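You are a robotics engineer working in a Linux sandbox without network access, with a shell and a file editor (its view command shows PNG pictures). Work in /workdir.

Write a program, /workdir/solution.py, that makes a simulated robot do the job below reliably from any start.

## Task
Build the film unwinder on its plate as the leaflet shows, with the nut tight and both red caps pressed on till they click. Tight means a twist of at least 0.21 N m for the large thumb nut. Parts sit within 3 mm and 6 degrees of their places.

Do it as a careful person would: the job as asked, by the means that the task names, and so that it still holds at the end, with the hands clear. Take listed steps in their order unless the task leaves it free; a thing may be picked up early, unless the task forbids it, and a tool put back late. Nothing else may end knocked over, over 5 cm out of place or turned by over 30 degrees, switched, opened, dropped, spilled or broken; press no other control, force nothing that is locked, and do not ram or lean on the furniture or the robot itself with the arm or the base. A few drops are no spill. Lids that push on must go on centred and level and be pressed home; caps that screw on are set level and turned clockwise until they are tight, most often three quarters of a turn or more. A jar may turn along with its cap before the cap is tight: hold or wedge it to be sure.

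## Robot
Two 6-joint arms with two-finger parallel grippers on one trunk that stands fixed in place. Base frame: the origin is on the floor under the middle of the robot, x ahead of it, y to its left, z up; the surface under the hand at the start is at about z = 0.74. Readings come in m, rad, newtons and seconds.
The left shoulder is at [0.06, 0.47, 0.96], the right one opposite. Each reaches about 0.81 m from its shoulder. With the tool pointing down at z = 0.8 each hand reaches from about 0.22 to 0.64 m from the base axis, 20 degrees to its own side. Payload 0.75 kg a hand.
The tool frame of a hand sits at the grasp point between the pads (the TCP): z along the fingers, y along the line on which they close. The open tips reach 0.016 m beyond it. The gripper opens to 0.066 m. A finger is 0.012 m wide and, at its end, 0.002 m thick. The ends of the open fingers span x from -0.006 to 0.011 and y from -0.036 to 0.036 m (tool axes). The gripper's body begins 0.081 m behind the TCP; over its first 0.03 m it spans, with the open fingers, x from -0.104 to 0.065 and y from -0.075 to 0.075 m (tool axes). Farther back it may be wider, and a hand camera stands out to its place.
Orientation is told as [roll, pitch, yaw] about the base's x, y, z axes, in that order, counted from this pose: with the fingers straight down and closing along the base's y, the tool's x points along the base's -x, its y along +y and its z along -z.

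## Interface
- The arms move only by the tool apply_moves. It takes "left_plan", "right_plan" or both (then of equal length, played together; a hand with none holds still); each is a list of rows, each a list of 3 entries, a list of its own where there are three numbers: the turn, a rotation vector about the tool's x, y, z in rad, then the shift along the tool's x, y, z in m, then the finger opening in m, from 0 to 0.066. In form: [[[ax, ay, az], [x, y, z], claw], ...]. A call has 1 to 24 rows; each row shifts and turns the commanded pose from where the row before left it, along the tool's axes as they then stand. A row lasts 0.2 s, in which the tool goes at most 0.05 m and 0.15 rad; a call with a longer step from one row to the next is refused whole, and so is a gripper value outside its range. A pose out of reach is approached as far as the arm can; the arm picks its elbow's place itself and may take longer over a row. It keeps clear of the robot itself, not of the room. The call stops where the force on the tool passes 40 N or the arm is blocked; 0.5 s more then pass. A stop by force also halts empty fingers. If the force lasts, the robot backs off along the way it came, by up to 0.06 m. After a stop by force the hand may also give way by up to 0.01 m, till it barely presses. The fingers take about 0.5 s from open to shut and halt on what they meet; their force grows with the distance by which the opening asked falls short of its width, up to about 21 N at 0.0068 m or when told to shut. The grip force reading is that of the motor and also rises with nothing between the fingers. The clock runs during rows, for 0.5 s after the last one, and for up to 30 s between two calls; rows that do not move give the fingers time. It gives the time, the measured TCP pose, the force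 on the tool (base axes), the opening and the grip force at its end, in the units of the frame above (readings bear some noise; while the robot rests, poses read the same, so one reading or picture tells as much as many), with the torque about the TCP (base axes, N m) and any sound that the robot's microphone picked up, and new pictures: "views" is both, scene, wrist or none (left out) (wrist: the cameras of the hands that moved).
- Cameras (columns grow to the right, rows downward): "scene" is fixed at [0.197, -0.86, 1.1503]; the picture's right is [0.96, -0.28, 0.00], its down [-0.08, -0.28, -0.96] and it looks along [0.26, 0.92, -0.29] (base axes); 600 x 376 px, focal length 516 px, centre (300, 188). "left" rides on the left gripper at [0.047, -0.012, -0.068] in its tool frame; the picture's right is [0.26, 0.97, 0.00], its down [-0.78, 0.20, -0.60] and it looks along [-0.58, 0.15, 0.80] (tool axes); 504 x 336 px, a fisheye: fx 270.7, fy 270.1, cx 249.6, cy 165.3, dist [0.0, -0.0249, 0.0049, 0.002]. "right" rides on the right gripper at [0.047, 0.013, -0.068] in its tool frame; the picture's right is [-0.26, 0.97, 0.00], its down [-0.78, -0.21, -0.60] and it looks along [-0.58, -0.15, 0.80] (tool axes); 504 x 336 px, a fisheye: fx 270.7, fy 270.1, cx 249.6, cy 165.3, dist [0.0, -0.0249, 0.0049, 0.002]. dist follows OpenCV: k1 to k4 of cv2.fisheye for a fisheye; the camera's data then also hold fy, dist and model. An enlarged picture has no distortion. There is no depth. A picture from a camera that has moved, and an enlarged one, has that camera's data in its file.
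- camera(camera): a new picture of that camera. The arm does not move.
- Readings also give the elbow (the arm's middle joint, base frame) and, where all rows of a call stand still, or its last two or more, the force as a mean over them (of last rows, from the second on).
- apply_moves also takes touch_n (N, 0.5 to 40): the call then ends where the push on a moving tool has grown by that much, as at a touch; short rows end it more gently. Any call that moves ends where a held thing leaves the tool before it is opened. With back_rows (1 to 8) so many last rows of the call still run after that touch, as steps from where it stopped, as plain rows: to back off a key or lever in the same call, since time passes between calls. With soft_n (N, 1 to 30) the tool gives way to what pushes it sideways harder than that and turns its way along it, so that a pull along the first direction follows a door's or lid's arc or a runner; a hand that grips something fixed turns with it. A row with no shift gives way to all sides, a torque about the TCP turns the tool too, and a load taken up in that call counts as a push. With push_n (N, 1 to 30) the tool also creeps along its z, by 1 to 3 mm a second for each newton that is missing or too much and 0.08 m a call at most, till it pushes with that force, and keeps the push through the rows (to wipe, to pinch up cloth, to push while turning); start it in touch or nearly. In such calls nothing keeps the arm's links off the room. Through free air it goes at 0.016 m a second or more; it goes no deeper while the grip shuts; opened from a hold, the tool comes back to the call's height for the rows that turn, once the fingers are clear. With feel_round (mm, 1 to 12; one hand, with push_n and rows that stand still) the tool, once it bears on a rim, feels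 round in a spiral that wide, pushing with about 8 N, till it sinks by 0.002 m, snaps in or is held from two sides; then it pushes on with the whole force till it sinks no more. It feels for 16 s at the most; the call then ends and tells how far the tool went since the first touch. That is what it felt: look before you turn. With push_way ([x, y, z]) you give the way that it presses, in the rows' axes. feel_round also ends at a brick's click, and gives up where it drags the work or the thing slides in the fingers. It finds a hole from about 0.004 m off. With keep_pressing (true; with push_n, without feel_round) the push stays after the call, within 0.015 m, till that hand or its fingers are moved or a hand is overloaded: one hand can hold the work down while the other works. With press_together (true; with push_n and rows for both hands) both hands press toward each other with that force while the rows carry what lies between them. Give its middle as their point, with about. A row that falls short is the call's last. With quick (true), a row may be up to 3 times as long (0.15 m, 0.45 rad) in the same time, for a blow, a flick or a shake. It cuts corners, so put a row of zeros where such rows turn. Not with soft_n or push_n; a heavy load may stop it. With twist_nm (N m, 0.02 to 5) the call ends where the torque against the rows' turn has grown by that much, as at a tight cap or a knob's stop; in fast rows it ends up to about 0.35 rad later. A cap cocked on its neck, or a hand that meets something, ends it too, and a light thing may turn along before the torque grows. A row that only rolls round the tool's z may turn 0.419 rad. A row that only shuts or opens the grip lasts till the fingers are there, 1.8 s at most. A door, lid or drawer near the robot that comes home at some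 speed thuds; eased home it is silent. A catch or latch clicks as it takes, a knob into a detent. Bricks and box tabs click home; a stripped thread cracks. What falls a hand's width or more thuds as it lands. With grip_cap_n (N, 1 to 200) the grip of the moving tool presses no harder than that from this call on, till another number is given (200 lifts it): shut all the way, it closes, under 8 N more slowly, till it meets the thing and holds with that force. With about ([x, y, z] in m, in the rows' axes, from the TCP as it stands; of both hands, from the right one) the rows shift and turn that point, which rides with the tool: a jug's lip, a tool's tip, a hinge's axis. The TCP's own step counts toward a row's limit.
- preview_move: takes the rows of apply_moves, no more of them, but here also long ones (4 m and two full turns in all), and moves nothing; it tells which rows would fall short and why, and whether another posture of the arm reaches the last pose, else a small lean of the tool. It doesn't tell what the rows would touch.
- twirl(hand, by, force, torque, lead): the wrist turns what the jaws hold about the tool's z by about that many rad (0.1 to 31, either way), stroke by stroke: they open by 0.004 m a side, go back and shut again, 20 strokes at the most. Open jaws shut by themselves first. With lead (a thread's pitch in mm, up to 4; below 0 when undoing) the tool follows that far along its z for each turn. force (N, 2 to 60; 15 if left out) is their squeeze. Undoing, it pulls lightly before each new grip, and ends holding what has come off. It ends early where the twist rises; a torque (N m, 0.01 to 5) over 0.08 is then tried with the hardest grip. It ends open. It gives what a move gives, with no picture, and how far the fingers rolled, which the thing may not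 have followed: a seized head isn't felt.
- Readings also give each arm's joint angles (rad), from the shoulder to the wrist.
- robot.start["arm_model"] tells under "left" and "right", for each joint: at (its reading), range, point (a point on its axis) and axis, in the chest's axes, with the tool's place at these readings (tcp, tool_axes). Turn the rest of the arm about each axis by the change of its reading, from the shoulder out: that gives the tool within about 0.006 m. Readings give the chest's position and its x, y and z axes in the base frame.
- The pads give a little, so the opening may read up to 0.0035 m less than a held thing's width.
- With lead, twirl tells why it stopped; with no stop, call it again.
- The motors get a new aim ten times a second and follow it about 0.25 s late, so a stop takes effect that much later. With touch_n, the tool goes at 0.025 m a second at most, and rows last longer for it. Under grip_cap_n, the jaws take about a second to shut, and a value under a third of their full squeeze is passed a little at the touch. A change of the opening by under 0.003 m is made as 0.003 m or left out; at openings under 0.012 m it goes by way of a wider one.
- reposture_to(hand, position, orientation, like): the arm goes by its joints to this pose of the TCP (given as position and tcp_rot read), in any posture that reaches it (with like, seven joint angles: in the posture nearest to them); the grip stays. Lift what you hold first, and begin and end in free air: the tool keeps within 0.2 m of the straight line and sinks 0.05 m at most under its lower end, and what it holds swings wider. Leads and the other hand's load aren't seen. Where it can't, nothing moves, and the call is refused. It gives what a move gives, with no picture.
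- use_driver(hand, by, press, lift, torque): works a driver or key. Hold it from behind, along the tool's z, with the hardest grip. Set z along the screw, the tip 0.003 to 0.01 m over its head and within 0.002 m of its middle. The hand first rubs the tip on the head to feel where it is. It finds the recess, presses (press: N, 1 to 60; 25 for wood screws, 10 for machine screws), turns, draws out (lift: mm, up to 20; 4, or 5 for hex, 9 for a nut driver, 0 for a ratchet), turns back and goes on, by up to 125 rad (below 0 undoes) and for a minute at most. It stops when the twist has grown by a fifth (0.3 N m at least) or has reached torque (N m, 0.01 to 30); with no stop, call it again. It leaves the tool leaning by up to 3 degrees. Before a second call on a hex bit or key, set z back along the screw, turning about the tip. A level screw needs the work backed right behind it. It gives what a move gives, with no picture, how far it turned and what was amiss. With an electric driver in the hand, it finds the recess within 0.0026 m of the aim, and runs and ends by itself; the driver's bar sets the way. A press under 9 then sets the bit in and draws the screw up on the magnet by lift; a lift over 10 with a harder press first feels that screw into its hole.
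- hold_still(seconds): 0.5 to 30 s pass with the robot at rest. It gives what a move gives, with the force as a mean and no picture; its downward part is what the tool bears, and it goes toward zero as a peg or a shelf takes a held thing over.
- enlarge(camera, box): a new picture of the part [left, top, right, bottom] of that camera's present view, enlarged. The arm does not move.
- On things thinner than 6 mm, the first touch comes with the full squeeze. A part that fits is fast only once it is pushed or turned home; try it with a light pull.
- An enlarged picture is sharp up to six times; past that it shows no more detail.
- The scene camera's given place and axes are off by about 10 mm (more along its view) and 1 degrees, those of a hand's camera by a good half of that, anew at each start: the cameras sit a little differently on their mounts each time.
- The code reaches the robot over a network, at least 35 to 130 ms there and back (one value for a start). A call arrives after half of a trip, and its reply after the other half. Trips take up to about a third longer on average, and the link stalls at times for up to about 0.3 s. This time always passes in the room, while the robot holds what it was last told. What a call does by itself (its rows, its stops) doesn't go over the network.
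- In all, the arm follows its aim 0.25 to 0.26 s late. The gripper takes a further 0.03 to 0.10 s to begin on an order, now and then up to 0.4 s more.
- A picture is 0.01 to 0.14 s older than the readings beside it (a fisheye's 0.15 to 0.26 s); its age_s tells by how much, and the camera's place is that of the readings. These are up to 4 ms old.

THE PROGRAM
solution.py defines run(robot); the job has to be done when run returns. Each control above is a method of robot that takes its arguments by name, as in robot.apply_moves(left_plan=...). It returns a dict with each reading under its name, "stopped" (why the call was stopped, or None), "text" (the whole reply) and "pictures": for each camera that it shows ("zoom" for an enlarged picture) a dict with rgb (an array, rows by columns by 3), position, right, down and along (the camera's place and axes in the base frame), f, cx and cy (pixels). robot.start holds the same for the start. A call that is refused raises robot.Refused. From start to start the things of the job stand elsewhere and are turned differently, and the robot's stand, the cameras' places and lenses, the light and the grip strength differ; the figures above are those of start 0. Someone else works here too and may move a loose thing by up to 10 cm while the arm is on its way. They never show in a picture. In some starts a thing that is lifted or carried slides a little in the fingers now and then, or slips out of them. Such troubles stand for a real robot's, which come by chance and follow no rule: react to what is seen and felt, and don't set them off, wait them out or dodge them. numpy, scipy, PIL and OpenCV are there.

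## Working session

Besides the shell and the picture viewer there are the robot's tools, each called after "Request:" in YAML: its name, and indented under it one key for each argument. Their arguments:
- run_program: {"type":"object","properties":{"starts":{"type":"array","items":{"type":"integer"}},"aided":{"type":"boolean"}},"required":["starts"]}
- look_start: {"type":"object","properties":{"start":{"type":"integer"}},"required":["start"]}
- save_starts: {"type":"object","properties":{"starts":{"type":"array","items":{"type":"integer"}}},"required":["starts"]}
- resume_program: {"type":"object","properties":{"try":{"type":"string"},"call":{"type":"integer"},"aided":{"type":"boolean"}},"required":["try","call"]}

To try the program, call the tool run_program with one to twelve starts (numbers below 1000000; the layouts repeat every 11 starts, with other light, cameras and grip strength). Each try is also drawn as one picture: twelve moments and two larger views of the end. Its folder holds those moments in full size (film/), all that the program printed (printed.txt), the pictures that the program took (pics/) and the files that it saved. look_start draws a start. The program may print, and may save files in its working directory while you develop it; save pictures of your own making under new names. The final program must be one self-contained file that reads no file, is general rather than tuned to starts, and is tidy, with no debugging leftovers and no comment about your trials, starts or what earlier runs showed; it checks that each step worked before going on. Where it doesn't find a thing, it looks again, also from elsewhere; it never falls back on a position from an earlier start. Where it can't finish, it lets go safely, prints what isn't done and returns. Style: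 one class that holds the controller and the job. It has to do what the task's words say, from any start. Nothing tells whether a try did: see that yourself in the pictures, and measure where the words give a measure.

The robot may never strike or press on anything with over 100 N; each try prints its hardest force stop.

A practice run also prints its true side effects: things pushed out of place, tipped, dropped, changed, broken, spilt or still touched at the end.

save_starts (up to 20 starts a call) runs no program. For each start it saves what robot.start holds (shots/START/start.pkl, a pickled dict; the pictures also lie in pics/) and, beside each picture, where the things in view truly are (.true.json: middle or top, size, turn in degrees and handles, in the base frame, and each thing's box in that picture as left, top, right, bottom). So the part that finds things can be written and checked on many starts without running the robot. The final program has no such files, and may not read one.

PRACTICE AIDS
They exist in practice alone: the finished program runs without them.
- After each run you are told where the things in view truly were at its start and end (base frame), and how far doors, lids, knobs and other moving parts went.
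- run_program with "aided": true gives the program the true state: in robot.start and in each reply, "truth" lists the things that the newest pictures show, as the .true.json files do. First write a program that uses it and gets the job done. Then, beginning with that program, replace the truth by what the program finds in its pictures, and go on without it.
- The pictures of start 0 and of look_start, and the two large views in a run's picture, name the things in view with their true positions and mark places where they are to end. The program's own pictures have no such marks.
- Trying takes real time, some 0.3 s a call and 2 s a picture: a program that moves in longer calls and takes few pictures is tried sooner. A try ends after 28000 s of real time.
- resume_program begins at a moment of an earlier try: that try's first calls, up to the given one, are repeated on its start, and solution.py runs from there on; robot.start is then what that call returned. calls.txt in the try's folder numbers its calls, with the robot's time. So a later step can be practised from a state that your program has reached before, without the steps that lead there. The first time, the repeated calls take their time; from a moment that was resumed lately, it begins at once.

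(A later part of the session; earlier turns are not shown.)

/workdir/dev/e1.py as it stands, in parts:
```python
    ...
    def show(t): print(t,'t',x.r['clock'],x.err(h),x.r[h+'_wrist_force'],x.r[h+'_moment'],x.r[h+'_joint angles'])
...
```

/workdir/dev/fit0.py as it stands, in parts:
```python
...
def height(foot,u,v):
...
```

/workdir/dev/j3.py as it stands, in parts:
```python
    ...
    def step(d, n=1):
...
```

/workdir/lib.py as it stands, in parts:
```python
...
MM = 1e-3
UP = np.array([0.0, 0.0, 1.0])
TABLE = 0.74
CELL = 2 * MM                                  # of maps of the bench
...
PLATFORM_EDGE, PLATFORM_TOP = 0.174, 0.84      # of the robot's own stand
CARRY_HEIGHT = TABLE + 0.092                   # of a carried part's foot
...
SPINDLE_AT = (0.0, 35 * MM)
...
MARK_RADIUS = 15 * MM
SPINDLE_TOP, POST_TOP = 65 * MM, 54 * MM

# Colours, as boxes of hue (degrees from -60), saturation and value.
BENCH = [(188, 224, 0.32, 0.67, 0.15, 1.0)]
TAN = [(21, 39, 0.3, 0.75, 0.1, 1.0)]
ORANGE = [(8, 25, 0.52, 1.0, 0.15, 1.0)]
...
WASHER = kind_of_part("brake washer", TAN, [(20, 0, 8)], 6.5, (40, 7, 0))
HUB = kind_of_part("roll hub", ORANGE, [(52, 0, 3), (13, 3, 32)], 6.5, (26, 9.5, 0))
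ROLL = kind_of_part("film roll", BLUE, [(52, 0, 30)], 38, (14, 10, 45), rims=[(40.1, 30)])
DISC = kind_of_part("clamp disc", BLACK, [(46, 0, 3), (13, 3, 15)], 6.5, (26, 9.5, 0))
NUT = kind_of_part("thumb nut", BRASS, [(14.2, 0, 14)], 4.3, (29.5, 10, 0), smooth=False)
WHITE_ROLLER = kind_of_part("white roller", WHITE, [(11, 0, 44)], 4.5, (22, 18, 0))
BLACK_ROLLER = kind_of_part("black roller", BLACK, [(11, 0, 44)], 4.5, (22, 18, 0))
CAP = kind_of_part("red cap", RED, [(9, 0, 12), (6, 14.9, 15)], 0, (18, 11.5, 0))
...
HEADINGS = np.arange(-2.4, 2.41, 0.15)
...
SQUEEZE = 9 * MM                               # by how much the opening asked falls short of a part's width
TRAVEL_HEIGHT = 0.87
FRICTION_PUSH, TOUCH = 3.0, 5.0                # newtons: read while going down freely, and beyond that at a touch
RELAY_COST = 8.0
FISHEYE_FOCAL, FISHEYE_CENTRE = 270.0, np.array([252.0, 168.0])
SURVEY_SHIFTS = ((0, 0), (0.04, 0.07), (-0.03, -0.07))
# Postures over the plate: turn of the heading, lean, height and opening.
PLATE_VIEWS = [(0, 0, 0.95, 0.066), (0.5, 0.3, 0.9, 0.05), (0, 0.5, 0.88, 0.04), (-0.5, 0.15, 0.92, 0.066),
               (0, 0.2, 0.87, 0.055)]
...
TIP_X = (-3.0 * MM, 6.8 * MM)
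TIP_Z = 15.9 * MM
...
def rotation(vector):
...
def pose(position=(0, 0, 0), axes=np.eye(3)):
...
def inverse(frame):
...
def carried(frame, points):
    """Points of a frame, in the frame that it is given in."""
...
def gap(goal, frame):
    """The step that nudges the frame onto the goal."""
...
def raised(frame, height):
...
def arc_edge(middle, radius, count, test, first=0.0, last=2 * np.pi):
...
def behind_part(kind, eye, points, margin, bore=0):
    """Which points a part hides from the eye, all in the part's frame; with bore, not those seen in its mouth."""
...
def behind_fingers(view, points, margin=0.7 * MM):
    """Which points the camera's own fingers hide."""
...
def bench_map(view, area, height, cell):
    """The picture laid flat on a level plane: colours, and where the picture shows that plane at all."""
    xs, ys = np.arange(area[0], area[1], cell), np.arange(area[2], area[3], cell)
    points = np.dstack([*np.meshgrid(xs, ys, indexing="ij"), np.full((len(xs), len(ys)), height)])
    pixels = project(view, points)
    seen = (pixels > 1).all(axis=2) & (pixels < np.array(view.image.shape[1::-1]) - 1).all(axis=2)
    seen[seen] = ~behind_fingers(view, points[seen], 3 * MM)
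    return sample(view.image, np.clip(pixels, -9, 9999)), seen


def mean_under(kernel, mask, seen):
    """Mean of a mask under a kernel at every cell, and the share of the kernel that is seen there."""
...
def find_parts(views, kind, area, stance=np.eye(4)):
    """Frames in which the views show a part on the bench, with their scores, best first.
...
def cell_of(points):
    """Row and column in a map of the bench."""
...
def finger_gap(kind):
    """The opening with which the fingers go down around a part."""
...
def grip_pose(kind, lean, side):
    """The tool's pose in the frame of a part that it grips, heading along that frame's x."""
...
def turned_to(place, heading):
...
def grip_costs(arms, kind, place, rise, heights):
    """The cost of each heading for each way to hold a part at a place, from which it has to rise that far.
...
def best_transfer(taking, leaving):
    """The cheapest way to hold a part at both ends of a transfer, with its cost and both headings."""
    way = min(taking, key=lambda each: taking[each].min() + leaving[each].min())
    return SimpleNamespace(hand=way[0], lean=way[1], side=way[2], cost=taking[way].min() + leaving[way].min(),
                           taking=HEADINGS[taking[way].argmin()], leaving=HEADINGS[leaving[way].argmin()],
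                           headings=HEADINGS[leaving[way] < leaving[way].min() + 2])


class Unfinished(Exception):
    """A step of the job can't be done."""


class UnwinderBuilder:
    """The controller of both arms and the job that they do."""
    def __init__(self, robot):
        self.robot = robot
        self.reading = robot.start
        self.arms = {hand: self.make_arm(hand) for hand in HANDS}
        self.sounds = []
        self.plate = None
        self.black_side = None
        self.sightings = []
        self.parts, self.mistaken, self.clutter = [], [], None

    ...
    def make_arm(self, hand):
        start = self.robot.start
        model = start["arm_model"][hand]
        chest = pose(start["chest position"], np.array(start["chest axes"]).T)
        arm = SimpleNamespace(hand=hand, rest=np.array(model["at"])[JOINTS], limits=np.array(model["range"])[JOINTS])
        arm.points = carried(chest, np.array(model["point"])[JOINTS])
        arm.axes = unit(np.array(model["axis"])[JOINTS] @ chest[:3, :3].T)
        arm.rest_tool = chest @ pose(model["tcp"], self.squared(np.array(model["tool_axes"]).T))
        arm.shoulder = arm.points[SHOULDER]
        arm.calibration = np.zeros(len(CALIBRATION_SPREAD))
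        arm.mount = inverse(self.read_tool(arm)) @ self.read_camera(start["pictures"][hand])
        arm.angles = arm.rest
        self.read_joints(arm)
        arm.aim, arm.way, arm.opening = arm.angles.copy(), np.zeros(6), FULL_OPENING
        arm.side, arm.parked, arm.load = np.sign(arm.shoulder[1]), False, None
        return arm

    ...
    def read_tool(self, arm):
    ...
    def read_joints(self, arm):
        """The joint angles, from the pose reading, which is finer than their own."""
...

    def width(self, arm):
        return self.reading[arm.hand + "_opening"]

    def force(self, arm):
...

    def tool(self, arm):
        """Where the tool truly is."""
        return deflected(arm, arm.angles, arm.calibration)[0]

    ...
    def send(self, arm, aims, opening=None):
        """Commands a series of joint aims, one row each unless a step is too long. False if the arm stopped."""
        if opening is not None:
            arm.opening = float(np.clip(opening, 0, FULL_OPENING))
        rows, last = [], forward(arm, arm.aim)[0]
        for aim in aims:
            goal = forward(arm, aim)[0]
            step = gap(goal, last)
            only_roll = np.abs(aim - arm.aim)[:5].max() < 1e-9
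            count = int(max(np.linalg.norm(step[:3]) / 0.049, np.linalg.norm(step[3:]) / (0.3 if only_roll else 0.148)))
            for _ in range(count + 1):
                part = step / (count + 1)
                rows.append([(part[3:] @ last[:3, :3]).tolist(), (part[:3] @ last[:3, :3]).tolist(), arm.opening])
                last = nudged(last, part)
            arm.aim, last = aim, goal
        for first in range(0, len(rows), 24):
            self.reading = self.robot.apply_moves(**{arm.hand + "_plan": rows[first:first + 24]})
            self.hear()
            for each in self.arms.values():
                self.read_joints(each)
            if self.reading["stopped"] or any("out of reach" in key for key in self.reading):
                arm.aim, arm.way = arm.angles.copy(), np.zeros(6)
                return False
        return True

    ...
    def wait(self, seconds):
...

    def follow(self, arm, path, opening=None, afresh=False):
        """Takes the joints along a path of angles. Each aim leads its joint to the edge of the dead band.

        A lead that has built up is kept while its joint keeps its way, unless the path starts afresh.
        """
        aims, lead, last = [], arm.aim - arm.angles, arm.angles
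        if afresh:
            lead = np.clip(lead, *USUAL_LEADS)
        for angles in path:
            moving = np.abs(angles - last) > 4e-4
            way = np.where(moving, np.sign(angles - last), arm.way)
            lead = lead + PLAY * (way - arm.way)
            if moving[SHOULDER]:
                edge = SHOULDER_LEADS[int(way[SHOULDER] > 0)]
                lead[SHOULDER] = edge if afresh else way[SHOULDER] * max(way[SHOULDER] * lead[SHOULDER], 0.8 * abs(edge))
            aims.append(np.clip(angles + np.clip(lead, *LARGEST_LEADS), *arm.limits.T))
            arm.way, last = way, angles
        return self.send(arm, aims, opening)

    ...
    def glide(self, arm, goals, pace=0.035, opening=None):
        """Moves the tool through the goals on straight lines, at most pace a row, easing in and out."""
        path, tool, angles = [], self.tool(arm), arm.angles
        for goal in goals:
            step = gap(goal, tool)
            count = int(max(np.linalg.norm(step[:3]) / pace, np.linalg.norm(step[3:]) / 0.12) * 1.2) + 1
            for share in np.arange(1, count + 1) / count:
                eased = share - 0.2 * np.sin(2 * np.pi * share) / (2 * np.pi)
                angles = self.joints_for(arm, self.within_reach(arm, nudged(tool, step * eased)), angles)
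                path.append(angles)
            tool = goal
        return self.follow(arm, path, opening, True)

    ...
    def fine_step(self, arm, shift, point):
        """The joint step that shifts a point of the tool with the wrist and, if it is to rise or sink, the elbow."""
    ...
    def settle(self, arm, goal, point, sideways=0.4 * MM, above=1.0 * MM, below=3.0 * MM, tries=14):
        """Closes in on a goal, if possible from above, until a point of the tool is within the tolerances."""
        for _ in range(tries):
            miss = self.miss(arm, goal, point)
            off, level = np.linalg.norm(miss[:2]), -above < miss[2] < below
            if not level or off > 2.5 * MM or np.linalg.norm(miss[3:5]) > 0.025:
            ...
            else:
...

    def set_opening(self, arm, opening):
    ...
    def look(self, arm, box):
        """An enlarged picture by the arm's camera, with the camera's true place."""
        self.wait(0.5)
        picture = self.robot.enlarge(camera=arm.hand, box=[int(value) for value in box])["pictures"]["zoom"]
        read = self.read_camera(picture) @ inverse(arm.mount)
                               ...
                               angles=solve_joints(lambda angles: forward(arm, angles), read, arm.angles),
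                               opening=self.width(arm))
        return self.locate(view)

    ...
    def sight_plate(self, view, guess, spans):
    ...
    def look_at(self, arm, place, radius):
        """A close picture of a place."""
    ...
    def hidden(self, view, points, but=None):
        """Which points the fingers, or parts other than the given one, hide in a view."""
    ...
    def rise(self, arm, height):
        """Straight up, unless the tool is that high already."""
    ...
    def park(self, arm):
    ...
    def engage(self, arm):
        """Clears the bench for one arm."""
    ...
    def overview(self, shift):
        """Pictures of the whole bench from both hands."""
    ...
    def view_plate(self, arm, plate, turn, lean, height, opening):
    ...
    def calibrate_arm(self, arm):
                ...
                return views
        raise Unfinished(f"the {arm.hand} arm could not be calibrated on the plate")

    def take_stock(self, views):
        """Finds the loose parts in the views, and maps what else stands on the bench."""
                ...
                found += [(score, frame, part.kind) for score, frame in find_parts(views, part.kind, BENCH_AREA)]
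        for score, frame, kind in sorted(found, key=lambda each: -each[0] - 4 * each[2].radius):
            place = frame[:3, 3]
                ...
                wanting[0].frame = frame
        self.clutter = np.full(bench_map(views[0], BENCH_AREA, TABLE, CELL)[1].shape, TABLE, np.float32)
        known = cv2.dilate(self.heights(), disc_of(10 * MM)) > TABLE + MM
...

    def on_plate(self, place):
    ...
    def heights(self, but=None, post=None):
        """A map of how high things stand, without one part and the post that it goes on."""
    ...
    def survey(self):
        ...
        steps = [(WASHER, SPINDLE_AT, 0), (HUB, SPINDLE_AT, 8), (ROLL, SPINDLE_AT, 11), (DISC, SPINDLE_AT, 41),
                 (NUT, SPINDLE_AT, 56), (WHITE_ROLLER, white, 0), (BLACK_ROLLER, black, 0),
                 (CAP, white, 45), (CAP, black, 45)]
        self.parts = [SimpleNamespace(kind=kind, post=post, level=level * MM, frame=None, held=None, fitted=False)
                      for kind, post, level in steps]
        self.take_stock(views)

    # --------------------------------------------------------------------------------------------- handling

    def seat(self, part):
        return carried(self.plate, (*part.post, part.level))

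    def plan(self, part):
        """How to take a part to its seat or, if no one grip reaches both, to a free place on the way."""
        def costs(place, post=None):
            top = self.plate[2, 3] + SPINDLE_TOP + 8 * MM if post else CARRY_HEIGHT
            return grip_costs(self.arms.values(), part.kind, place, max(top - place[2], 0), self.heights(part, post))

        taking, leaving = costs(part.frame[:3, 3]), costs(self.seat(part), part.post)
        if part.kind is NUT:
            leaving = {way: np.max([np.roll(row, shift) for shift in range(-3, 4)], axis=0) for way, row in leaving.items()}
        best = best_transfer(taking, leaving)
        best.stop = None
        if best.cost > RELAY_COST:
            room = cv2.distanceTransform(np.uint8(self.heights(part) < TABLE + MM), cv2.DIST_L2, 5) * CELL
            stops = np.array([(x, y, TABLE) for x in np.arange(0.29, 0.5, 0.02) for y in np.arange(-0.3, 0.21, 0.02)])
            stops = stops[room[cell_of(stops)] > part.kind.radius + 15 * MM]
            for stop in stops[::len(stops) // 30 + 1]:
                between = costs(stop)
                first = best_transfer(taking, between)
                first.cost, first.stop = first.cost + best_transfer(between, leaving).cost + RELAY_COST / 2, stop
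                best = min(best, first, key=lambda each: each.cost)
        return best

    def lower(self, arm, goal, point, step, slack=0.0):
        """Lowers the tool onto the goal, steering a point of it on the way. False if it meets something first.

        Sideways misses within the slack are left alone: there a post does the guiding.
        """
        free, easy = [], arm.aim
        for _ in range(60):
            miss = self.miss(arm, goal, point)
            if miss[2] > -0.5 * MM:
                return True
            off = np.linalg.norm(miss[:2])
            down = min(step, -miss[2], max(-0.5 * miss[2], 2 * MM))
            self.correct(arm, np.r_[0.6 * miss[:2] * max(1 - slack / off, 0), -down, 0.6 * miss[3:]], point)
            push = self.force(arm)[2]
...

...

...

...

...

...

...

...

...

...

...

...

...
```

View /workdir/v/a.png

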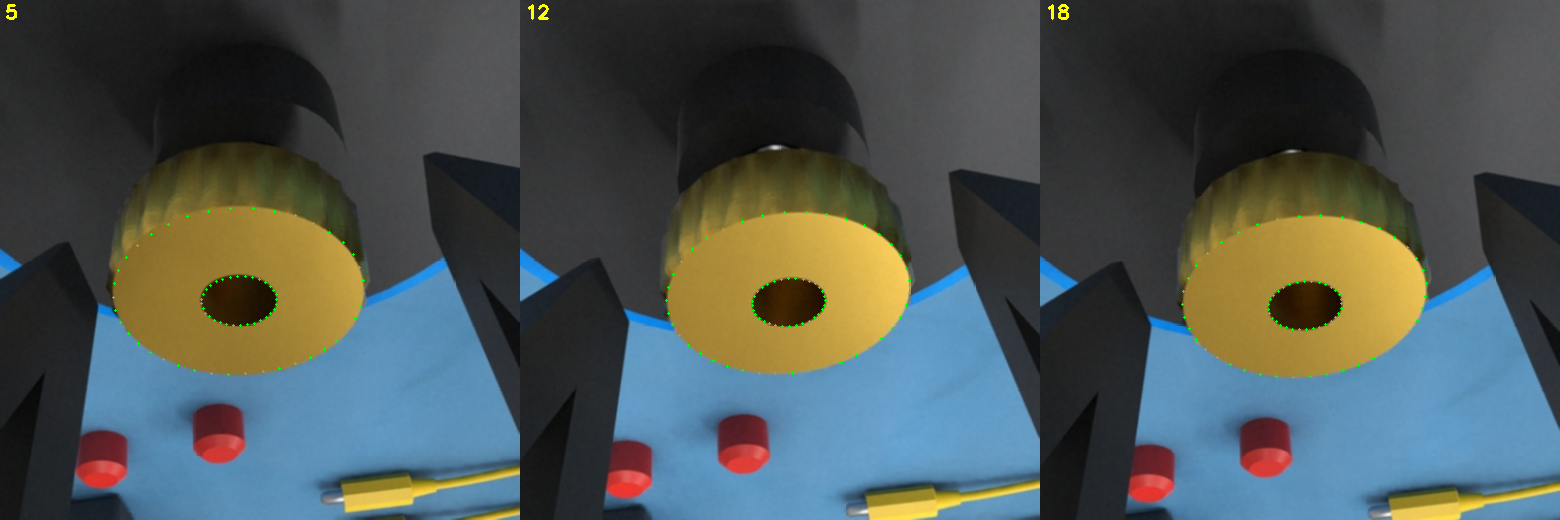

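```bash
cd /workdir && python3 - <<'EOF'
s = open('src/f_ctrl.py').read()
s = s.replace('''class Unfinished(Exception):
    """A step of the job can't be done."""
''', '''class Mishap(Exception):
    """An attempt at a step went wrong."""
''')
s = s.replace('''        arm.side, arm.parked, arm.load = np.sign(arm.shoulder[1]), False, None
''', '''        arm.side, arm.parked, arm.astray, arm.load = np.sign(arm.shoulder[1]), False, False, None
''')
s = s.replace('''    def width(self, arm):''', '''    def call(self, control, **arguments):
        try:
            self.reading = control(**arguments)
        except self.robot.Refused as refusal:
            raise Mishap(f"a call was refused: {refusal}") from refusal
        self.sounds.append(str(self.reading.get("heard", "")))
        for arm in self.arms.values():
            self.read_joints(arm)

    def width(self, arm):''')
s = s.replace('''    def tool(self, arm):''', '''    def twist(self, arm):
        """The torque against a clockwise turn, about the tool's z."""
        return -np.array(self.reading[arm.hand + "_moment"]) @ self.read_tool(arm)[:3, 2]

    def tool(self, arm):''')
s = s.replace('''one row each unless a step is too long. False if the arm stopped."""''', '''one row each unless a step is too long."""''')
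old = s[s.index("        for first in range(0, len(rows), 24):"):s.index("    def follow(")]
s = s.replace(old, '''        arm.astray, astray = True, arm.astray
        for first in range(0, len(rows), 24):
            self.call(self.robot.apply_moves, **{arm.hand + "_plan": rows[first:first + 24]})
            if self.reading["stopped"] or any("out of reach" in key for key in self.reading):
                arm.aim, arm.way = arm.angles.copy(), np.zeros(6)
                raise Mishap(f"the {arm.hand} arm stopped: {self.reading['stopped'] or 'out of reach'}")
        arm.astray = astray

    def regain(self, arm):
        """After a stop, commands the pose at which the arm stands, so that its aim is known again."""
        if arm.astray:
            angles = arm.angles
            self.call(self.robot.reposture_to, hand=arm.hand, position=list(self.reading[arm.hand + "_position"]),
                      orientation=list(self.reading[arm.hand + "_tcp_rot"]),
                      like=list(self.reading[arm.hand + "_joint angles"]))
            arm.aim, arm.way, arm.astray = angles, np.zeros(6), False

''')
s = s.replace("        return self.send(arm, aims, opening)", "        self.send(arm, aims, opening)")
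s = s.replace("        return self.follow(", "        self.follow(")
s = s.replace("        self.wait(0.5)\n", "        self.call(self.robot.hold_still, seconds=0.5)\n")
s = s.replace('''            miss = self.miss(arm, goal, point)
            off, level''', '''            if self.force(arm)[2] > FRICTION_PUSH + 3 * TOUCH:
                raise Mishap(f"the {arm.hand} hand met something")
            miss = self.miss(arm, goal, point)
            off, level''')
s = s.replace('''                               opening=self.width(arm))
''', '''                               opening=self.width(arm), covers=[part for part in self.parts if part.fitted])
''')
open('src/f_ctrl.py', 'w').write(s)

s = open('src/d_maps.py').read()
s = s.replace('''    seen[seen] = ~behind_fingers(view, points[seen], 3 * MM)
''', '''    seen[seen] = ~behind_fingers(view, points[seen], 3 * MM)
    for part in view.covers:
        to_part = inverse(part.frame)
        seen[seen] = ~behind_part(part.kind, carried(to_part, view.camera[:3, 3]), carried(to_part, points[seen]), 4 * MM)
''')
open('src/d_maps.py', 'w').write(s)

s = open('src/e_plan.py').read()
s = s.replace('''                           taking=HEADINGS[taking[way].argmin()], leaving=HEADINGS[leaving[way].argmin()],
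                           headings=HEADINGS[leaving[way] < leaving[way].min() + 2])
''', '''                           taking=HEADINGS[taking[way].argmin()], leaving=HEADINGS[leaving[way].argmin()])


def best_stroke(costs):
    """The way to hold a part that allows the longest turn, with the headings at which that begins and ends."""
    strokes = []
    for (hand, lean, _), row in costs.items():
        bounds = np.flatnonzero(np.diff(np.r_[0, row < min(row.min() + 1.5, 6.0), 0]))
        strokes += [SimpleNamespace(hand=hand, lean=lean, first=HEADINGS[end - 1], last=HEADINGS[start],
                                    merit=HEADINGS[end - 1] - HEADINGS[start] - 2 * row[start:end].mean())
                    for start, end in bounds.reshape(-1, 2)]
    return max(strokes, key=lambda stroke: stroke.merit)
''')
open('src/e_plan.py', 'w').write(s)

s = open('src/a_head.py').read()
s = s.replace("SPINDLE_TOP, POST_TOP = 65 * MM, 54 * MM\n", """SPINDLE_TOP, POST_TOP = 65 * MM, 54 * MM
NUT_SEAT, PITCH = 55.5 * MM, 1.25 * MM
TIGHT, FIRM, HARD = 0.21, 0.27, 0.4            # twists, in N m: asked for, aimed at, and not to be passed
CAP_PUSH = 24.0                                # newtons, at most
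""")
open('src/a_head.py', 'w').write(s)

s = open('src/g_job.py').read()
s = s.replace("raise Unfinished(", "raise Mishap(")
old = s[s.index("        for score, frame, kind in sorted(found"):s.index("        self.clutter = np.full(")]
s = s.replace(old, '''
        def merit(score, frame, kind):
            doubts = sum(each is kind and np.linalg.norm((at - frame[:3, 3])[:2]) < 15 * MM for each, at in self.mistaken)
            return (score + 4 * kind.radius) / (1 + doubts)

        for _, frame, kind in sorted(found, key=lambda each: -merit(*each)):
            place = frame[:3, 3]
            wanting = [part for part in loose if part.kind is kind and part.frame is None]
            taken = [(part.frame[:3, 3], max(part.kind.radius, kind.radius)) for part in self.parts if part.frame is not None]
            if (wanting and place[0] > PLATFORM_EDGE and not self.on_plate(place)
                    and all(np.linalg.norm((place - at)[:2]) > radius for at, radius in taken)):
                wanting[0].frame = frame
''')
s = s.replace("(NUT, SPINDLE_AT, 56)", "(NUT, SPINDLE_AT, 63.5)")
s = s[:s.index("    # --------------------------------------------------------------------------------------------- handling")]
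open('src/g_job.py', 'w').write(s.rstrip() + "\n")

open('src/h_hand.py', 'w').write('''
    # --------------------------------------------------------------------------------------------- handling

    def seat(self, part, level=None):
        """The place on a part's post at a level over the plate; without one, where the part is to come to rest."""
        return carried(self.plate, (*part.post, part.level if level is None else level))

    def from_seat(self, part, frame):
        """How far a frame lies beside a part's seat, and how far above."""
        offset = frame[:3, 3] - self.seat(part)
        return np.linalg.norm(offset[:2]), offset[2]

    def costs(self, part, place, post=None):
        top = self.plate[2, 3] + SPINDLE_TOP + 8 * MM if post else CARRY_HEIGHT
        return grip_costs(self.arms.values(), part.kind, place, max(top - place[2], 0), self.heights(part, post))

    def free_places(self, part):
        room = cv2.distanceTransform(np.uint8(self.heights(part) < TABLE + MM), cv2.DIST_L2, 5) * CELL
        places = np.array([(x, y, TABLE) for x in np.arange(0.29, 0.5, 0.02) for y in np.arange(-0.3, 0.21, 0.02)])
        places = places[room[cell_of(places)] > part.kind.radius + 15 * MM]
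        return places[::len(places) // 30 + 1]

    def plan(self, part):
        """How to take a part to its seat or, if no one grip reaches both, to a free place on the way."""
        taking, leaving = self.costs(part, part.frame[:3, 3]), self.costs(part, self.seat(part), part.post)
        if part.kind is NUT:
            leaving = {way: np.max([np.roll(row, shift) for shift in range(7)], axis=0) for way, row in leaving.items()}
        best = best_transfer(taking, leaving)
        best.stop = None
        if best.cost > RELAY_COST:
            for stop in self.free_places(part):
                between = self.costs(part, stop)
                first = best_transfer(taking, between)
                first.cost, first.stop = first.cost + best_transfer(between, leaving).cost + RELAY_COST / 2, stop
                best = min(best, first, key=lambda each: each.cost)
        if not np.isfinite(best.cost):
            self.doubt(part, "is out of reach")
        return best

    def doubt(self, part, reason):
        self.mistaken.append((part.kind, part.frame[:3, 3]))
        part.frame = None
        raise Mishap(f"the {part.kind.name} {reason}")

    def lower(self, arm, goal, point, step, slack=0.0):
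        """Lowers the tool onto the goal, steering a point of it on the way. False if it meets something first.

        Sideways misses within the slack are left alone: there a post does the guiding.
        """
        free, easy = [], arm.aim
        for _ in range(60):
            miss = self.miss(arm, goal, point)
            if miss[2] > -0.5 * MM:
                return True
            off = np.linalg.norm(miss[:2]) + 1e-9
            down = min(step, -miss[2], max(-0.5 * miss[2], 2 * MM))
            self.correct(arm, np.r_[0.6 * miss[:2] * max(1 - slack / off, 0), -down, 0.6 * miss[3:]], point)
            push = self.force(arm)[2] - (np.median(free) if free else FRICTION_PUSH)
            sunk = self.miss(arm, goal, point)[2] - miss[2]
            if push > (2.5 * TOUCH if sunk > 0.5 * down else TOUCH):
                self.send(arm, [easy])
                return False
            if sunk > 0.5 * down and push < TOUCH:
                free.append(self.force(arm)[2])
                easy = arm.aim
        return False

    def peck(self, arm, goal, point):
        """Lifts a part off a shoulder, sets it down again over the goal and rubs it round. True if it sinks."""
        miss, easy, way = self.miss(arm, goal, point), arm.aim, arm.way
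        over = np.r_[miss[:2], 0]
        shifts = [2 * MM * UP] + [over + height * MM * UP for height in (2, 2, 0.5, -1, -2)]
        shifts += list(arc_edge(over - 3 * MM * UP, 0.8 * MM, 8, None)[0]) + [over - 3 * MM * UP]
        self.follow(arm, [arm.angles + self.fine_step(arm, shift, point) for shift in shifts])
        if self.miss(arm, goal, point)[2] > miss[2] + 1.2 * MM:
            return True
        self.send(arm, [easy])
        arm.way = way
        return False

    def best_fit(self, view, part, guesses, spread, span):
        """The best fit of a part from a number of guesses; a very good one ends the search."""
        fits = []
        for guess in guesses:
            fits.append(fit_part(view, part.kind, guess, spread, span, lambda points: self.hidden(view, points, part)))
            if fits[-1].share > 0.88:
                break
        fit = max(fits, key=lambda each: each.share * min(each.count, 60))
        return fit.frame if fit.share > 0.6 and fit.count > 35 else None

    def measure(self, arm, part):
        """Finds a standing part in a close picture, to a fraction of a millimetre."""
        kind, (x, y) = part.kind, part.frame[:2, 3]
        view = self.look_at(arm, carried(part.frame, (0, 0, kind.height / 2)), kind.radius + kind.height / 2 + 25 * MM)
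        found = find_parts([view], kind, (x - 0.09, x + 0.09, y - 0.09, y + 0.09))
        guesses = [part.frame] + [frame for _, frame in found if np.linalg.norm(frame[:2, 3] - (x, y)) < 0.03]
        frame = self.best_fit(view, part, guesses, [0.01, 0.01, 0.003, 0.015, 0.015, 0.001], 10 * MM)
        if frame is None:
            self.doubt(part, "is not where it was seen")
        part.frame = pose(frame[:3, 3])

    def inspect(self, arm, part, level):
        """Looks for a part on its post, first near a level. True if it is there."""
        kind = part.kind
        view = self.look_at(arm, self.seat(part, level + kind.height / 2), kind.radius + kind.height / 2 + 25 * MM)
        levels = [level, *np.arange(part.level, self.top_of(part) + MM, 7 * MM)]
        part.frame = self.best_fit(view, part, [pose(self.seat(part, each)) for each in levels],
                                   [0.002, 0.002, 0.004, 0.05, 0.05, 0.001], 5 * MM)
        return self.on_post(part)

    def on_post(self, part):
        return part.frame is not None and self.from_seat(part, part.frame)[0] < 5 * MM

    @staticmethod
    def top_of(part):
        return SPINDLE_TOP if part.post == SPINDLE_AT else POST_TOP

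    def approach(self, arm, part, grip, heading):
        """Measures a part from just above, and goes down round it with open fingers."""
        pad, over = (0, 0, TIP_Z), part.kind.depth + 22 * MM

        def goal(height=0.0):
            return turned_to(part.frame[:3, 3] + height * UP, heading) @ grip

        self.engage(arm)
        self.rise(arm, TRAVEL_HEIGHT)
        self.glide(arm, [goal(max(TRAVEL_HEIGHT - goal()[2, 3], over + 15 * MM))], 0.045, finger_gap(part.kind))
        self.glide(arm, [goal(over + 8 * MM)])
        self.settle(arm, goal(over), pad, 3 * MM, 4 * MM, 4 * MM)
        self.measure(arm, part)
        self.settle(arm, goal(over - 8 * MM), pad, 1.5 * MM, 3 * MM, 8 * MM)
        self.lower(arm, goal(), pad, 6 * MM)
        if self.miss(arm, goal(), pad)[2] < -3 * MM:
            raise Mishap(f"the fingers met something at the {part.kind.name}")
        self.settle(arm, goal(), pad, 1.0 * MM, 3 * MM, 3 * MM, 4)

    def grip(self, arm, part, grip, heading):
        self.set_opening(arm, part.kind.width - SQUEEZE)
        arm.load, part.held = part, inverse(self.tool(arm)) @ turned_to(part.frame[:3, 3], heading)
        part.held[1, 3] = inverse(grip)[1, 3]
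        self.check_hold(arm)

    def holds(self, arm):
        return abs(self.width(arm) + 1.5 * MM - arm.load.kind.width) < 3 * MM

    def check_hold(self, arm):
        if not self.holds(arm):
            raise Mishap(f"the {arm.load.kind.name} is not held")

    def held_frame(self, arm):
        return self.tool(arm) @ arm.load.held

    def lift(self, arm, height=CARRY_HEIGHT):
        """Raises the held part's foot to a height."""
        self.rise(arm, self.tool(arm)[2, 3] + height - self.held_frame(arm)[2, 3])
        self.check_hold(arm)

    def gauge(self, arm):
        """Measures how the part sits between the fingers. False if it can't be made out."""
        part, kind = arm.load, arm.load.kind
        view = self.look_at(arm, carried(self.held_frame(arm), (0, 0, kind.height / 2)),
                            kind.radius + kind.height / 2 + 12 * MM)
        self.check_hold(arm)
        pad = pose((np.mean(TIP_X), 0, TIP_Z - 4 * MM))
        slides = [pose((x * MM, 0, z * MM), rotation([0, turn, 0])) for x, z, turn in SLIDES]
        frame = self.best_fit(view, part, [view.tool @ pad @ slide @ inverse(pad) @ part.held for slide in slides],
                              [0.003] * 3 + [0.06, 0.06, 0.001], 4 * MM)
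        if frame is not None:
            part.held = inverse(view.tool) @ frame
        return frame is not None

    def carrying(self, arm, place, heading):
        """The tool pose that stands the held part upright at a place."""
        return turned_to(place, heading) @ inverse(arm.load.held)

    def carry(self, arm, place, heading):
        self.glide(arm, [self.carrying(arm, np.r_[place[:2], max(CARRY_HEIGHT, place[2])], heading)])
        if place[2] < CARRY_HEIGHT - 0.03:
            self.glide(arm, [self.carrying(arm, place + 8 * MM * UP, heading)])
        self.settle(arm, self.carrying(arm, place, heading), arm.load.held[:3, 3], 2 * MM, 3 * MM, 3 * MM)
        self.check_hold(arm)

    def let_go(self, arm):
        part, arm.load = arm.load, None
        part.frame = pose((self.tool(arm) @ part.held)[:3, 3])
        self.set_opening(arm, finger_gap(part.kind) - 2 * MM)

    def withdraw(self, arm):
        tool = self.tool(arm)
        self.glide(arm, [raised(tool, 8 * MM), raised(tool, 30 * MM)], 0.01)

    def put_down(self, arm, place, heading):
        self.carry(arm, place + 15 * MM * UP, heading)
        self.gauge(arm)
        self.lower(arm, self.carrying(arm, place - 15 * MM * UP, heading), arm.load.held[:3, 3], 4 * MM)
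        self.let_go(arm)
        self.withdraw(arm)

    def thread_on(self, arm, part, heading):
        """Lowers the held part over its post until it rests at its level."""
        top = self.top_of(part)
        for _ in range(3):
            self.lift(arm, self.seat(part, top + 10 * MM)[2])
            self.carry(arm, self.seat(part, top + 10 * MM), heading)
            self.sight_plate(self.look_at(arm, self.plate[:3, 3], 0.13), self.plate, (8, 4, 3))
            if not self.gauge(arm):
                raise Mishap(f"the {part.kind.name} sits badly in the fingers")
            self.settle(arm, self.carrying(arm, self.seat(part, top + 6 * MM), heading), part.held[:3, 3],
                        0.8 * MM, 2 * MM, 4 * MM)
            if self.work_down(arm, part, heading):
                return
        raise Mishap(f"the {part.kind.name} does not go on")

    def work_down(self, arm, part, heading):
        """Lowers a part past the post's tip and shoulder, pecking round where it catches. True at its level."""
        foot, guided = part.held[:3, 3], self.top_of(part) - 18 * MM
        for index in range(PECKS):
            axis = self.seat(part, 0) + 1.1 * MM * np.sqrt(index / 2) * np.array([np.cos(2.4 * index), np.sin(2.4 * index), 0])
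            if index == 0 or self.peck(arm, self.carrying(arm, axis, heading), foot):
                axis = np.r_[self.held_frame(arm)[:2, 3], axis[2]] if index else axis
                if self.lower(arm, self.carrying(arm, axis + max(guided, part.level - 4 * MM) * UP, heading),
                              foot, 2.5 * MM, 0.5 * MM if index else 0.2 * MM):
                    axis = np.r_[self.held_frame(arm)[:2, 3], axis[2]]
                    self.lower(arm, self.carrying(arm, axis + (part.level - 4 * MM) * UP, heading), foot, 5 * MM, MM)
                self.check_hold(arm)
                if self.from_seat(part, self.held_frame(arm))[1] < 2.5 * MM:
                    return self.from_seat(part, self.held_frame(arm))[0] < 5 * MM
        return False
''')

open('src/i_fast.py', 'w').write('''
    # -------------------------------------------------------------------------------------------- fastening

    def snapped(self, since):
        return any(word in sound for sound in self.sounds[since:] for word in ("snap", "click"))

    def press_cap(self, arm, since):
        """Pushes the held cap down, step by step, until it is heard to click. False if it doesn't."""
        easy = arm.aim
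        for _ in range(20):
            if self.snapped(since) or self.force(arm)[2] > CAP_PUSH:
                break
            self.correct(arm, np.r_[-1.5 * MM * UP, 0, 0, 0], arm.load.held[:3, 3])
        self.send(arm, [easy])
        return self.snapped(since)

    def start_nut(self, arm, nut, heading):
        """Turns the held nut into the thread, keeping it centred and lightly pressed."""
        foot, place = nut.held[:3, 3], self.seat(nut, self.held_frame(arm)[2, 3] - self.plate[2, 3])
        for turned in np.arange(0.1, 0.95, 0.1):
            miss = self.miss(arm, self.carrying(arm, place, heading - turned), foot)
            miss[2] = np.clip((self.force(arm)[2] - FRICTION_PUSH - 3) * 0.25 * MM, -1.5 * MM, 1.5 * MM)
            self.correct(arm, miss * (0.6, 0.6, 1, 1, 1, 1), foot)

    def swing(self, arm, place, grip, first, last):
        """Turns the hand about the spindle from one heading to another."""
        headings = np.linspace(first, last, int(abs(first - last) / 0.098) + 2)[1:]
        self.glide(arm, [turned_to(place, heading) @ grip for heading in headings])

    def wring(self, arm, place, grip, stroke):
        """One stroke in short steps. Gives the twists felt, and ends early once they show that the nut is tight."""
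        twists = []
        headings = np.linspace(stroke.first, stroke.last, int((stroke.first - stroke.last) / 0.15) + 2)
        for first, last in zip(headings, headings[1:]):
            self.swing(arm, place, grip, first, last)
            twists.append(self.twist(arm))
            if twists[-1] > HARD or np.sum(np.array(twists) > FIRM) > 2:
                break
        return np.array(twists), last

    def tighten(self, nut):
        """Runs the nut down stroke by stroke, measuring it between them, until it is down and tight."""
        stroke = best_stroke(self.costs(nut, self.seat(nut, NUT_SEAT), nut.post))
        arm, grip, pad = self.arms[stroke.hand], grip_pose(NUT, stroke.lean, 0), (0, 0, TIP_Z)
        advance = PITCH * (stroke.first - stroke.last) / (2 * np.pi)
        self.approach(arm, nut, grip, stroke.first)
        levels, felt = [], []
        while len(levels) < 20 * MM / advance:
            levels.append(nut.frame[2, 3] - self.plate[2, 3])
            place, heading = self.seat(nut, levels[-1]), stroke.last
            self.grip(arm, nut, grip, stroke.first)
            if levels[-1] > NUT_SEAT + advance + 0.8 * MM:
                self.swing(arm, place - MM * UP, grip, stroke.first, stroke.last)
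            else:
                twists, heading = self.wring(arm, place, grip, stroke)
                felt += list(twists[twists > TIGHT])
            self.let_go(arm)
            if len(felt) > 7 or len(felt) and (max(felt) > HARD or sorted(felt)[-3:][0] > FIRM and len(felt) > 2):
                return self.withdraw(arm)
            self.swing(arm, place, grip, heading, stroke.first)
            self.settle(arm, turned_to(place, stroke.first) @ grip, pad, 1.5 * MM, 3 * MM, 4 * MM, 4)
            if not self.inspect(arm, nut, levels[-1]):
                raise Mishap("the thumb nut left the spindle")
        raise Mishap("the thumb nut does not get tight")

    # ---------------------------------------------------------------------------------------------- the job

    def search(self, part):
        """Looks for a part on its post, then over the whole bench from several places."""
        if part.held is not None:
            arm = min(self.arms.values(), key=lambda each: np.linalg.norm(self.seat(part) - each.shoulder))
            self.view_plate(arm, self.plate, *PLATE_VIEWS[0])
            if self.inspect(arm, part, part.level):
                return
        self.searches += 1
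        self.take_stock(self.overview(SURVEY_SHIFTS[self.searches % len(SURVEY_SHIFTS)]))
        if part.frame is None:
            raise Mishap(f"the {part.kind.name} was not found")

    def mount(self, part):
        """Takes a part to its post, or to a free place on the way there."""
        plan = self.plan(part)
        arm, grip = self.arms[plan.hand], grip_pose(part.kind, plan.lean, plan.side)
        self.approach(arm, part, grip, plan.taking)
        self.grip(arm, part, grip, plan.taking)
        part.way = plan.hand, plan.lean, plan.side
        self.lift(arm)
        if plan.stop is not None:
            return self.put_down(arm, plan.stop, plan.leaving)
        since = len(self.sounds)
        self.thread_on(arm, part, plan.leaving)
        if part.kind is NUT:
            self.start_nut(arm, part, plan.leaving)
        elif part.kind is CAP and not self.press_cap(arm, since):
            raise Mishap("the red cap did not click")
        self.let_go(arm)
        self.withdraw(arm)
        part.fastened = part.kind is not NUT
        if not self.inspect(arm, part, part.level):
            raise Mishap(f"the {part.kind.name} is not seen on its post")

    def advance(self, part):
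        """Does what a part needs next, and notes whether it is then fitted."""
        if part.frame is None:
            self.search(part)
        elif part.kind is NUT and self.on_post(part):
            self.tighten(part)
            part.fitted = True
        elif self.on_post(part) and self.from_seat(part, part.frame)[1] < 2.5 * MM and (part.fastened or part.kind is not CAP):
            part.frame, part.fitted = pose(self.seat(part)), True
        else:
            self.mount(part)

    def recover(self):
        """Frees both hands after a mishap: what they still hold is put down, and they go up into free air."""
        for arm in self.arms.values():
            part = arm.load
            if part is not None:
                beside, above = self.from_seat(part, self.held_frame(arm))
                if not self.holds(arm):
                    self.let_go(arm)
                    part.frame = None
                elif beside < 3 * MM and above < MM and (part.kind is not CAP or part.fastened):
                    self.let_go(arm)
                else:
                    self.lift(arm)
                    self.regain(arm)
                    rows = [(self.costs(part, place)[part.way], place) for place in self.free_places(part)]
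                    row, place = min(rows, key=lambda each: each[0].min())
                    self.put_down(arm, place, HEADINGS[row.argmin()])
            self.rise(arm, TRAVEL_HEIGHT + 0.02)
            self.regain(arm)

    def persist(self, step, done):
        """Repeats a step until it is done, recovering from mishaps. Gives up after too many of them."""
        mishaps = []
        for _ in range(4 * MISHAPS):
            try:
                if mishaps and mishaps[-1]:
                    self.recover()
                    mishaps.append(None)
                if done():
                    return
                step()
            except Mishap as mishap:
                print(f"Mishap: {mishap}")
                mishaps.append(mishap)
                if sum(map(bool, mishaps)) >= MISHAPS:
                    break
        raise Mishap(next((str(each) for each in reversed(mishaps) if each), "no progress"))

    def build(self):
        try:
            self.persist(self.survey, lambda: self.clutter is not None)
            for part in self.parts:
                self.persist(lambda: self.advance(part), lambda: part.fitted)
            print("The film unwinder is built.")
        except Mishap as mishap:
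            missing = [part.kind.name for part in self.parts if not part.fitted] or ["all parts"]
            print(f"Giving up: {mishap}. Not fitted: {', '.join(missing)}.")
        try:
            self.persist(lambda: [self.recover()] + [self.park(arm) for arm in self.arms.values()],
                         lambda: all(arm.parked for arm in self.arms.values()))
        except Mishap as mishap:
            print(f"The hands could not be parked: {mishap}.")


def run(robot):
    UnwinderBuilder(robot).build()
''')
s = open('src/a_head.py').read()
s = s.replace("RELAY_COST = 8.0\n", """RELAY_COST = 8.0
PECKS, MISHAPS = 8, 8                          # how many to bear, at one shoulder and with one part
# How a part may have slid in the fingers: along the tool's x and z in millimetres, and round its y.
SLIDES = [(0, 0, 0), (0, 5, 0), (0, -5, 0), (5, 0, 0), (-5, 0, 0), (0, 0, 0.2), (0, 0, -0.2), (0, 9, 0)]
""")
open('src/a_head.py', 'w').write(s)
s = open('src/g_job.py').read()
s = s.replace("frame=None, held=None, fitted=False)\n                      for kind", "frame=None, held=None, way=None,\n                                      fastened=False, fitted=False) for kind")
open('src/g_job.py', 'w').write(s)
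s = open('src/f_ctrl.py').read()
s = s.replace("self.parts, self.mistaken, self.clutter = [], [], None", "self.parts, self.mistaken, self.clutter, self.searches = [], [], None, 0")
open('src/f_ctrl.py', 'w').write(s)
EOF
cat > dev/log.py <<'EOF'

import pickle, time, traceback, builtins, os
np.set_printoptions(linewidth=220, suppress=True, precision=1)
OUT = open('log.txt', 'w')
def P(*a): builtins.print(*a, file=OUT, flush=True)
def print(*a): P('>>>', NCALL[0], *a); builtins.print(NCALL[0], *a)
NCALL = [0]; KEYS = set(); VIEWS = []; TRUTH = [None]
class Counted:
    def __init__(s, r): s.r = r; s.start = r.start; s.Refused = r.Refused; KEYS.update(r.start)
    def __getattr__(s, n):
        f = getattr(s.r, n)
        def g(**k):
            NCALL[0] += 1
            out = f(**k)
            if out.get('truth'): TRUTH[0] = out['truth']
            new = [x for x in out if x not in KEYS and not any(w in x for w in ('joints allow', 'mean force', 'times; it', 'stops so far', 'truth'))]
            if new or out.get('stopped'): P('   !!', NCALL[0], n, {x: out[x] for x in new}, out.get('stopped'))
            return out
        return g
def traced(name, show=None):
    f = getattr(UnwinderBuilder, name)
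    def g(self, *a, **k):
        n0 = NCALL[0]; r = f(self, *a, **k)
        P(f'[{n0}-{NCALL[0]} t={self.reading["clock"]:.0f}] {name}', r if isinstance(r, (bool, np.bool_, float, str)) else '', show(self, r, *a, **k) if show else '')
        return r
    setattr(UnwinderBuilder, name, g)
def onp(s, p): return carried(inverse(s.plate), p) * 1e3
_correct = UnwinderBuilder.correct
def correct(self, arm, miss, point, *a, **k):
    p0 = carried(self.tool(arm), point); r = _correct(self, arm, miss, point, *a, **k); p = carried(self.tool(arm), point)
    P('      c', NCALL[0], 'ask', miss[:3] * 1e3, 'got', (p - p0) * 1e3, 'at', onp(self, p), 'F', self.force(arm), 'lead', (arm.aim - arm.angles) * 1e3, 'w %.1f' % (self.width(arm) * 1e3))
    return r
UnwinderBuilder.correct = correct
_look = UnwinderBuilder.look
def look(self, arm, box):
    v = _look(self, arm, box); v.call = NCALL[0]; VIEWS.append(v); return v
UnwinderBuilder.look = look
_fit_part = fit_part
def fit_part(view, kind, guess, *a, **k):
    f = _fit_part(view, kind, guess, *a, **k)
    if f.share * min(f.count, 60) >= getattr(view, 'best', 0): view.fit = (kind.name, guess, f.frame); view.best = f.share * min(f.count, 60)
    P('    fit', NCALL[0], kind.name, 'share %.2f n %d' % (f.share, f.count), 'moved', gap(f.frame, guess) * 1e3, 'tilt', f.frame[:2, 2] * 1e3); return f
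_fit_plate = UnwinderBuilder.fit_plate
def fit_plate(self, view, guess, spans):
    f = _fit_plate(self, view, guess, spans); P('    plate', NCALL[0], view.arm.hand, 'share %.2f n %d' % (f.share, f.count), 'moved', gap(f.frame, guess) * 1e3); return f
UnwinderBuilder.fit_plate = fit_plate
_best_stroke = best_stroke
def best_stroke(c): r = _best_stroke(c); P('stroke', {k: (np.round(v, 2) if isinstance(v, float) else v) for k, v in vars(r).items()}); return r
for n in ('settle', 'lower', 'peck'): traced(n, lambda s, r, arm, goal, point, *a, **k: s.miss(arm, goal, point) * 1e3)
traced('plan', lambda s, r, part: (part.kind.name, {k: (round(float(v), 2) if isinstance(v, float) else v) for k, v in vars(r).items()}))
traced('take_stock', lambda s, r, *a: [(p.kind.name, None if p.frame is None else np.round(p.frame[:3, 3] * 1e3).astype(int).tolist()) for p in s.parts])
traced('grip', lambda s, r, arm, *a: 'width %.1f force %.1f' % (s.width(arm) * 1e3, s.reading[arm.hand + '_grip_force']))
traced('inspect', lambda s, r, arm, part, *a: (part.kind.name, None if part.frame is None else onp(s, part.frame[:3, 3])))
traced('work_down', lambda s, r, arm, part, *a: (part.kind.name, onp(s, s.held_frame(arm)[:3, 3])))
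traced('wring', lambda s, r, *a: (r[0] * 100).round().astype(int).tolist())
traced('swing', lambda s, r, arm, place, grip, a, z: ('h %.2f' % z, onp(s, (s.tool(arm) @ inverse(grip))[:3, 3]), s.force(arm), 'tw %.2f Mz %.2f w %.1f' % (s.twist(arm), s.reading[arm.hand + '_moment'][2], s.width(arm) * 1e3)))
for n in ('thread_on', 'let_go', 'gauge', 'measure', 'survey', 'press_cap', 'start_nut', 'tighten', 'recover', 'put_down', 'search'): traced(n)
def save(b, name='state'):
    d = dict(vars(b)); d['robot'] = d['reading'] = None
    pickle.dump(d, open(f'{name}.pkl', 'wb'))
def dump():
    for v in VIEWS: v.image = np.uint8(v.image + .5)
    pickle.dump(VIEWS, open('views.pkl', 'wb'))
def restore(robot, path):
    b = UnwinderBuilder.__new__(UnwinderBuilder); r, rd = Counted(robot), (robot.start if 'left_position' in robot.start else robot.hold_still(seconds=.5)); KEYS.update(rd)
    vars(b).update(pickle.load(open(path, 'rb'))); b.robot, b.reading = r, rd
    for a in b.arms.values(): b.read_joints(a)
    K = {k.name: k for k in (WASHER, HUB, ROLL, DISC, NUT, WHITE_ROLLER, BLACK_ROLLER, CAP)}
    for p in b.parts: p.kind = K[p.kind.name]
    b.mistaken = [(K[k.name], at) for k, at in b.mistaken]
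    return b
_glide = UnwinderBuilder.glide
def glide(self, arm, goals, *a, **k):
    r = _glide(self, arm, goals, *a, **k)
    P('      g', NCALL[0], arm.hand[0], 'to', goals[-1][:3, 3] * 1e3, 'miss', self.miss(arm, goals[-1], (0, 0, 0)) * 1e3, 'lead', (arm.aim - arm.angles) * 1e3, 'q3 %.2f' % arm.angles[2], 'F', self.force(arm))
    return r
UnwinderBuilder.glide = glide
_advance = UnwinderBuilder.advance
def advance(self, part):
    save(self, f'at{NCALL[0]}'); P('ADVANCE', NCALL[0], part.kind.name); return _advance(self, part)
UnwinderBuilder.advance = advance
def run(robot):
    try:
        if os.path.exists('/workdir/dev/resume.txt'):
            path = open('/workdir/dev/resume.txt').read().strip(); b = restore(robot, '/workdir/runs/' + path); NCALL[0] = int(path.split('at')[-1][:-4]); b.build()
        else: UnwinderBuilder(Counted(robot)).build()
    except Exception: P(traceback.format_exc()); raise
    finally: dump()
EOF
./make.sh log && python3 -m pyflakes lib.py 2>/dev/null | head
```

```text
(no output)
```

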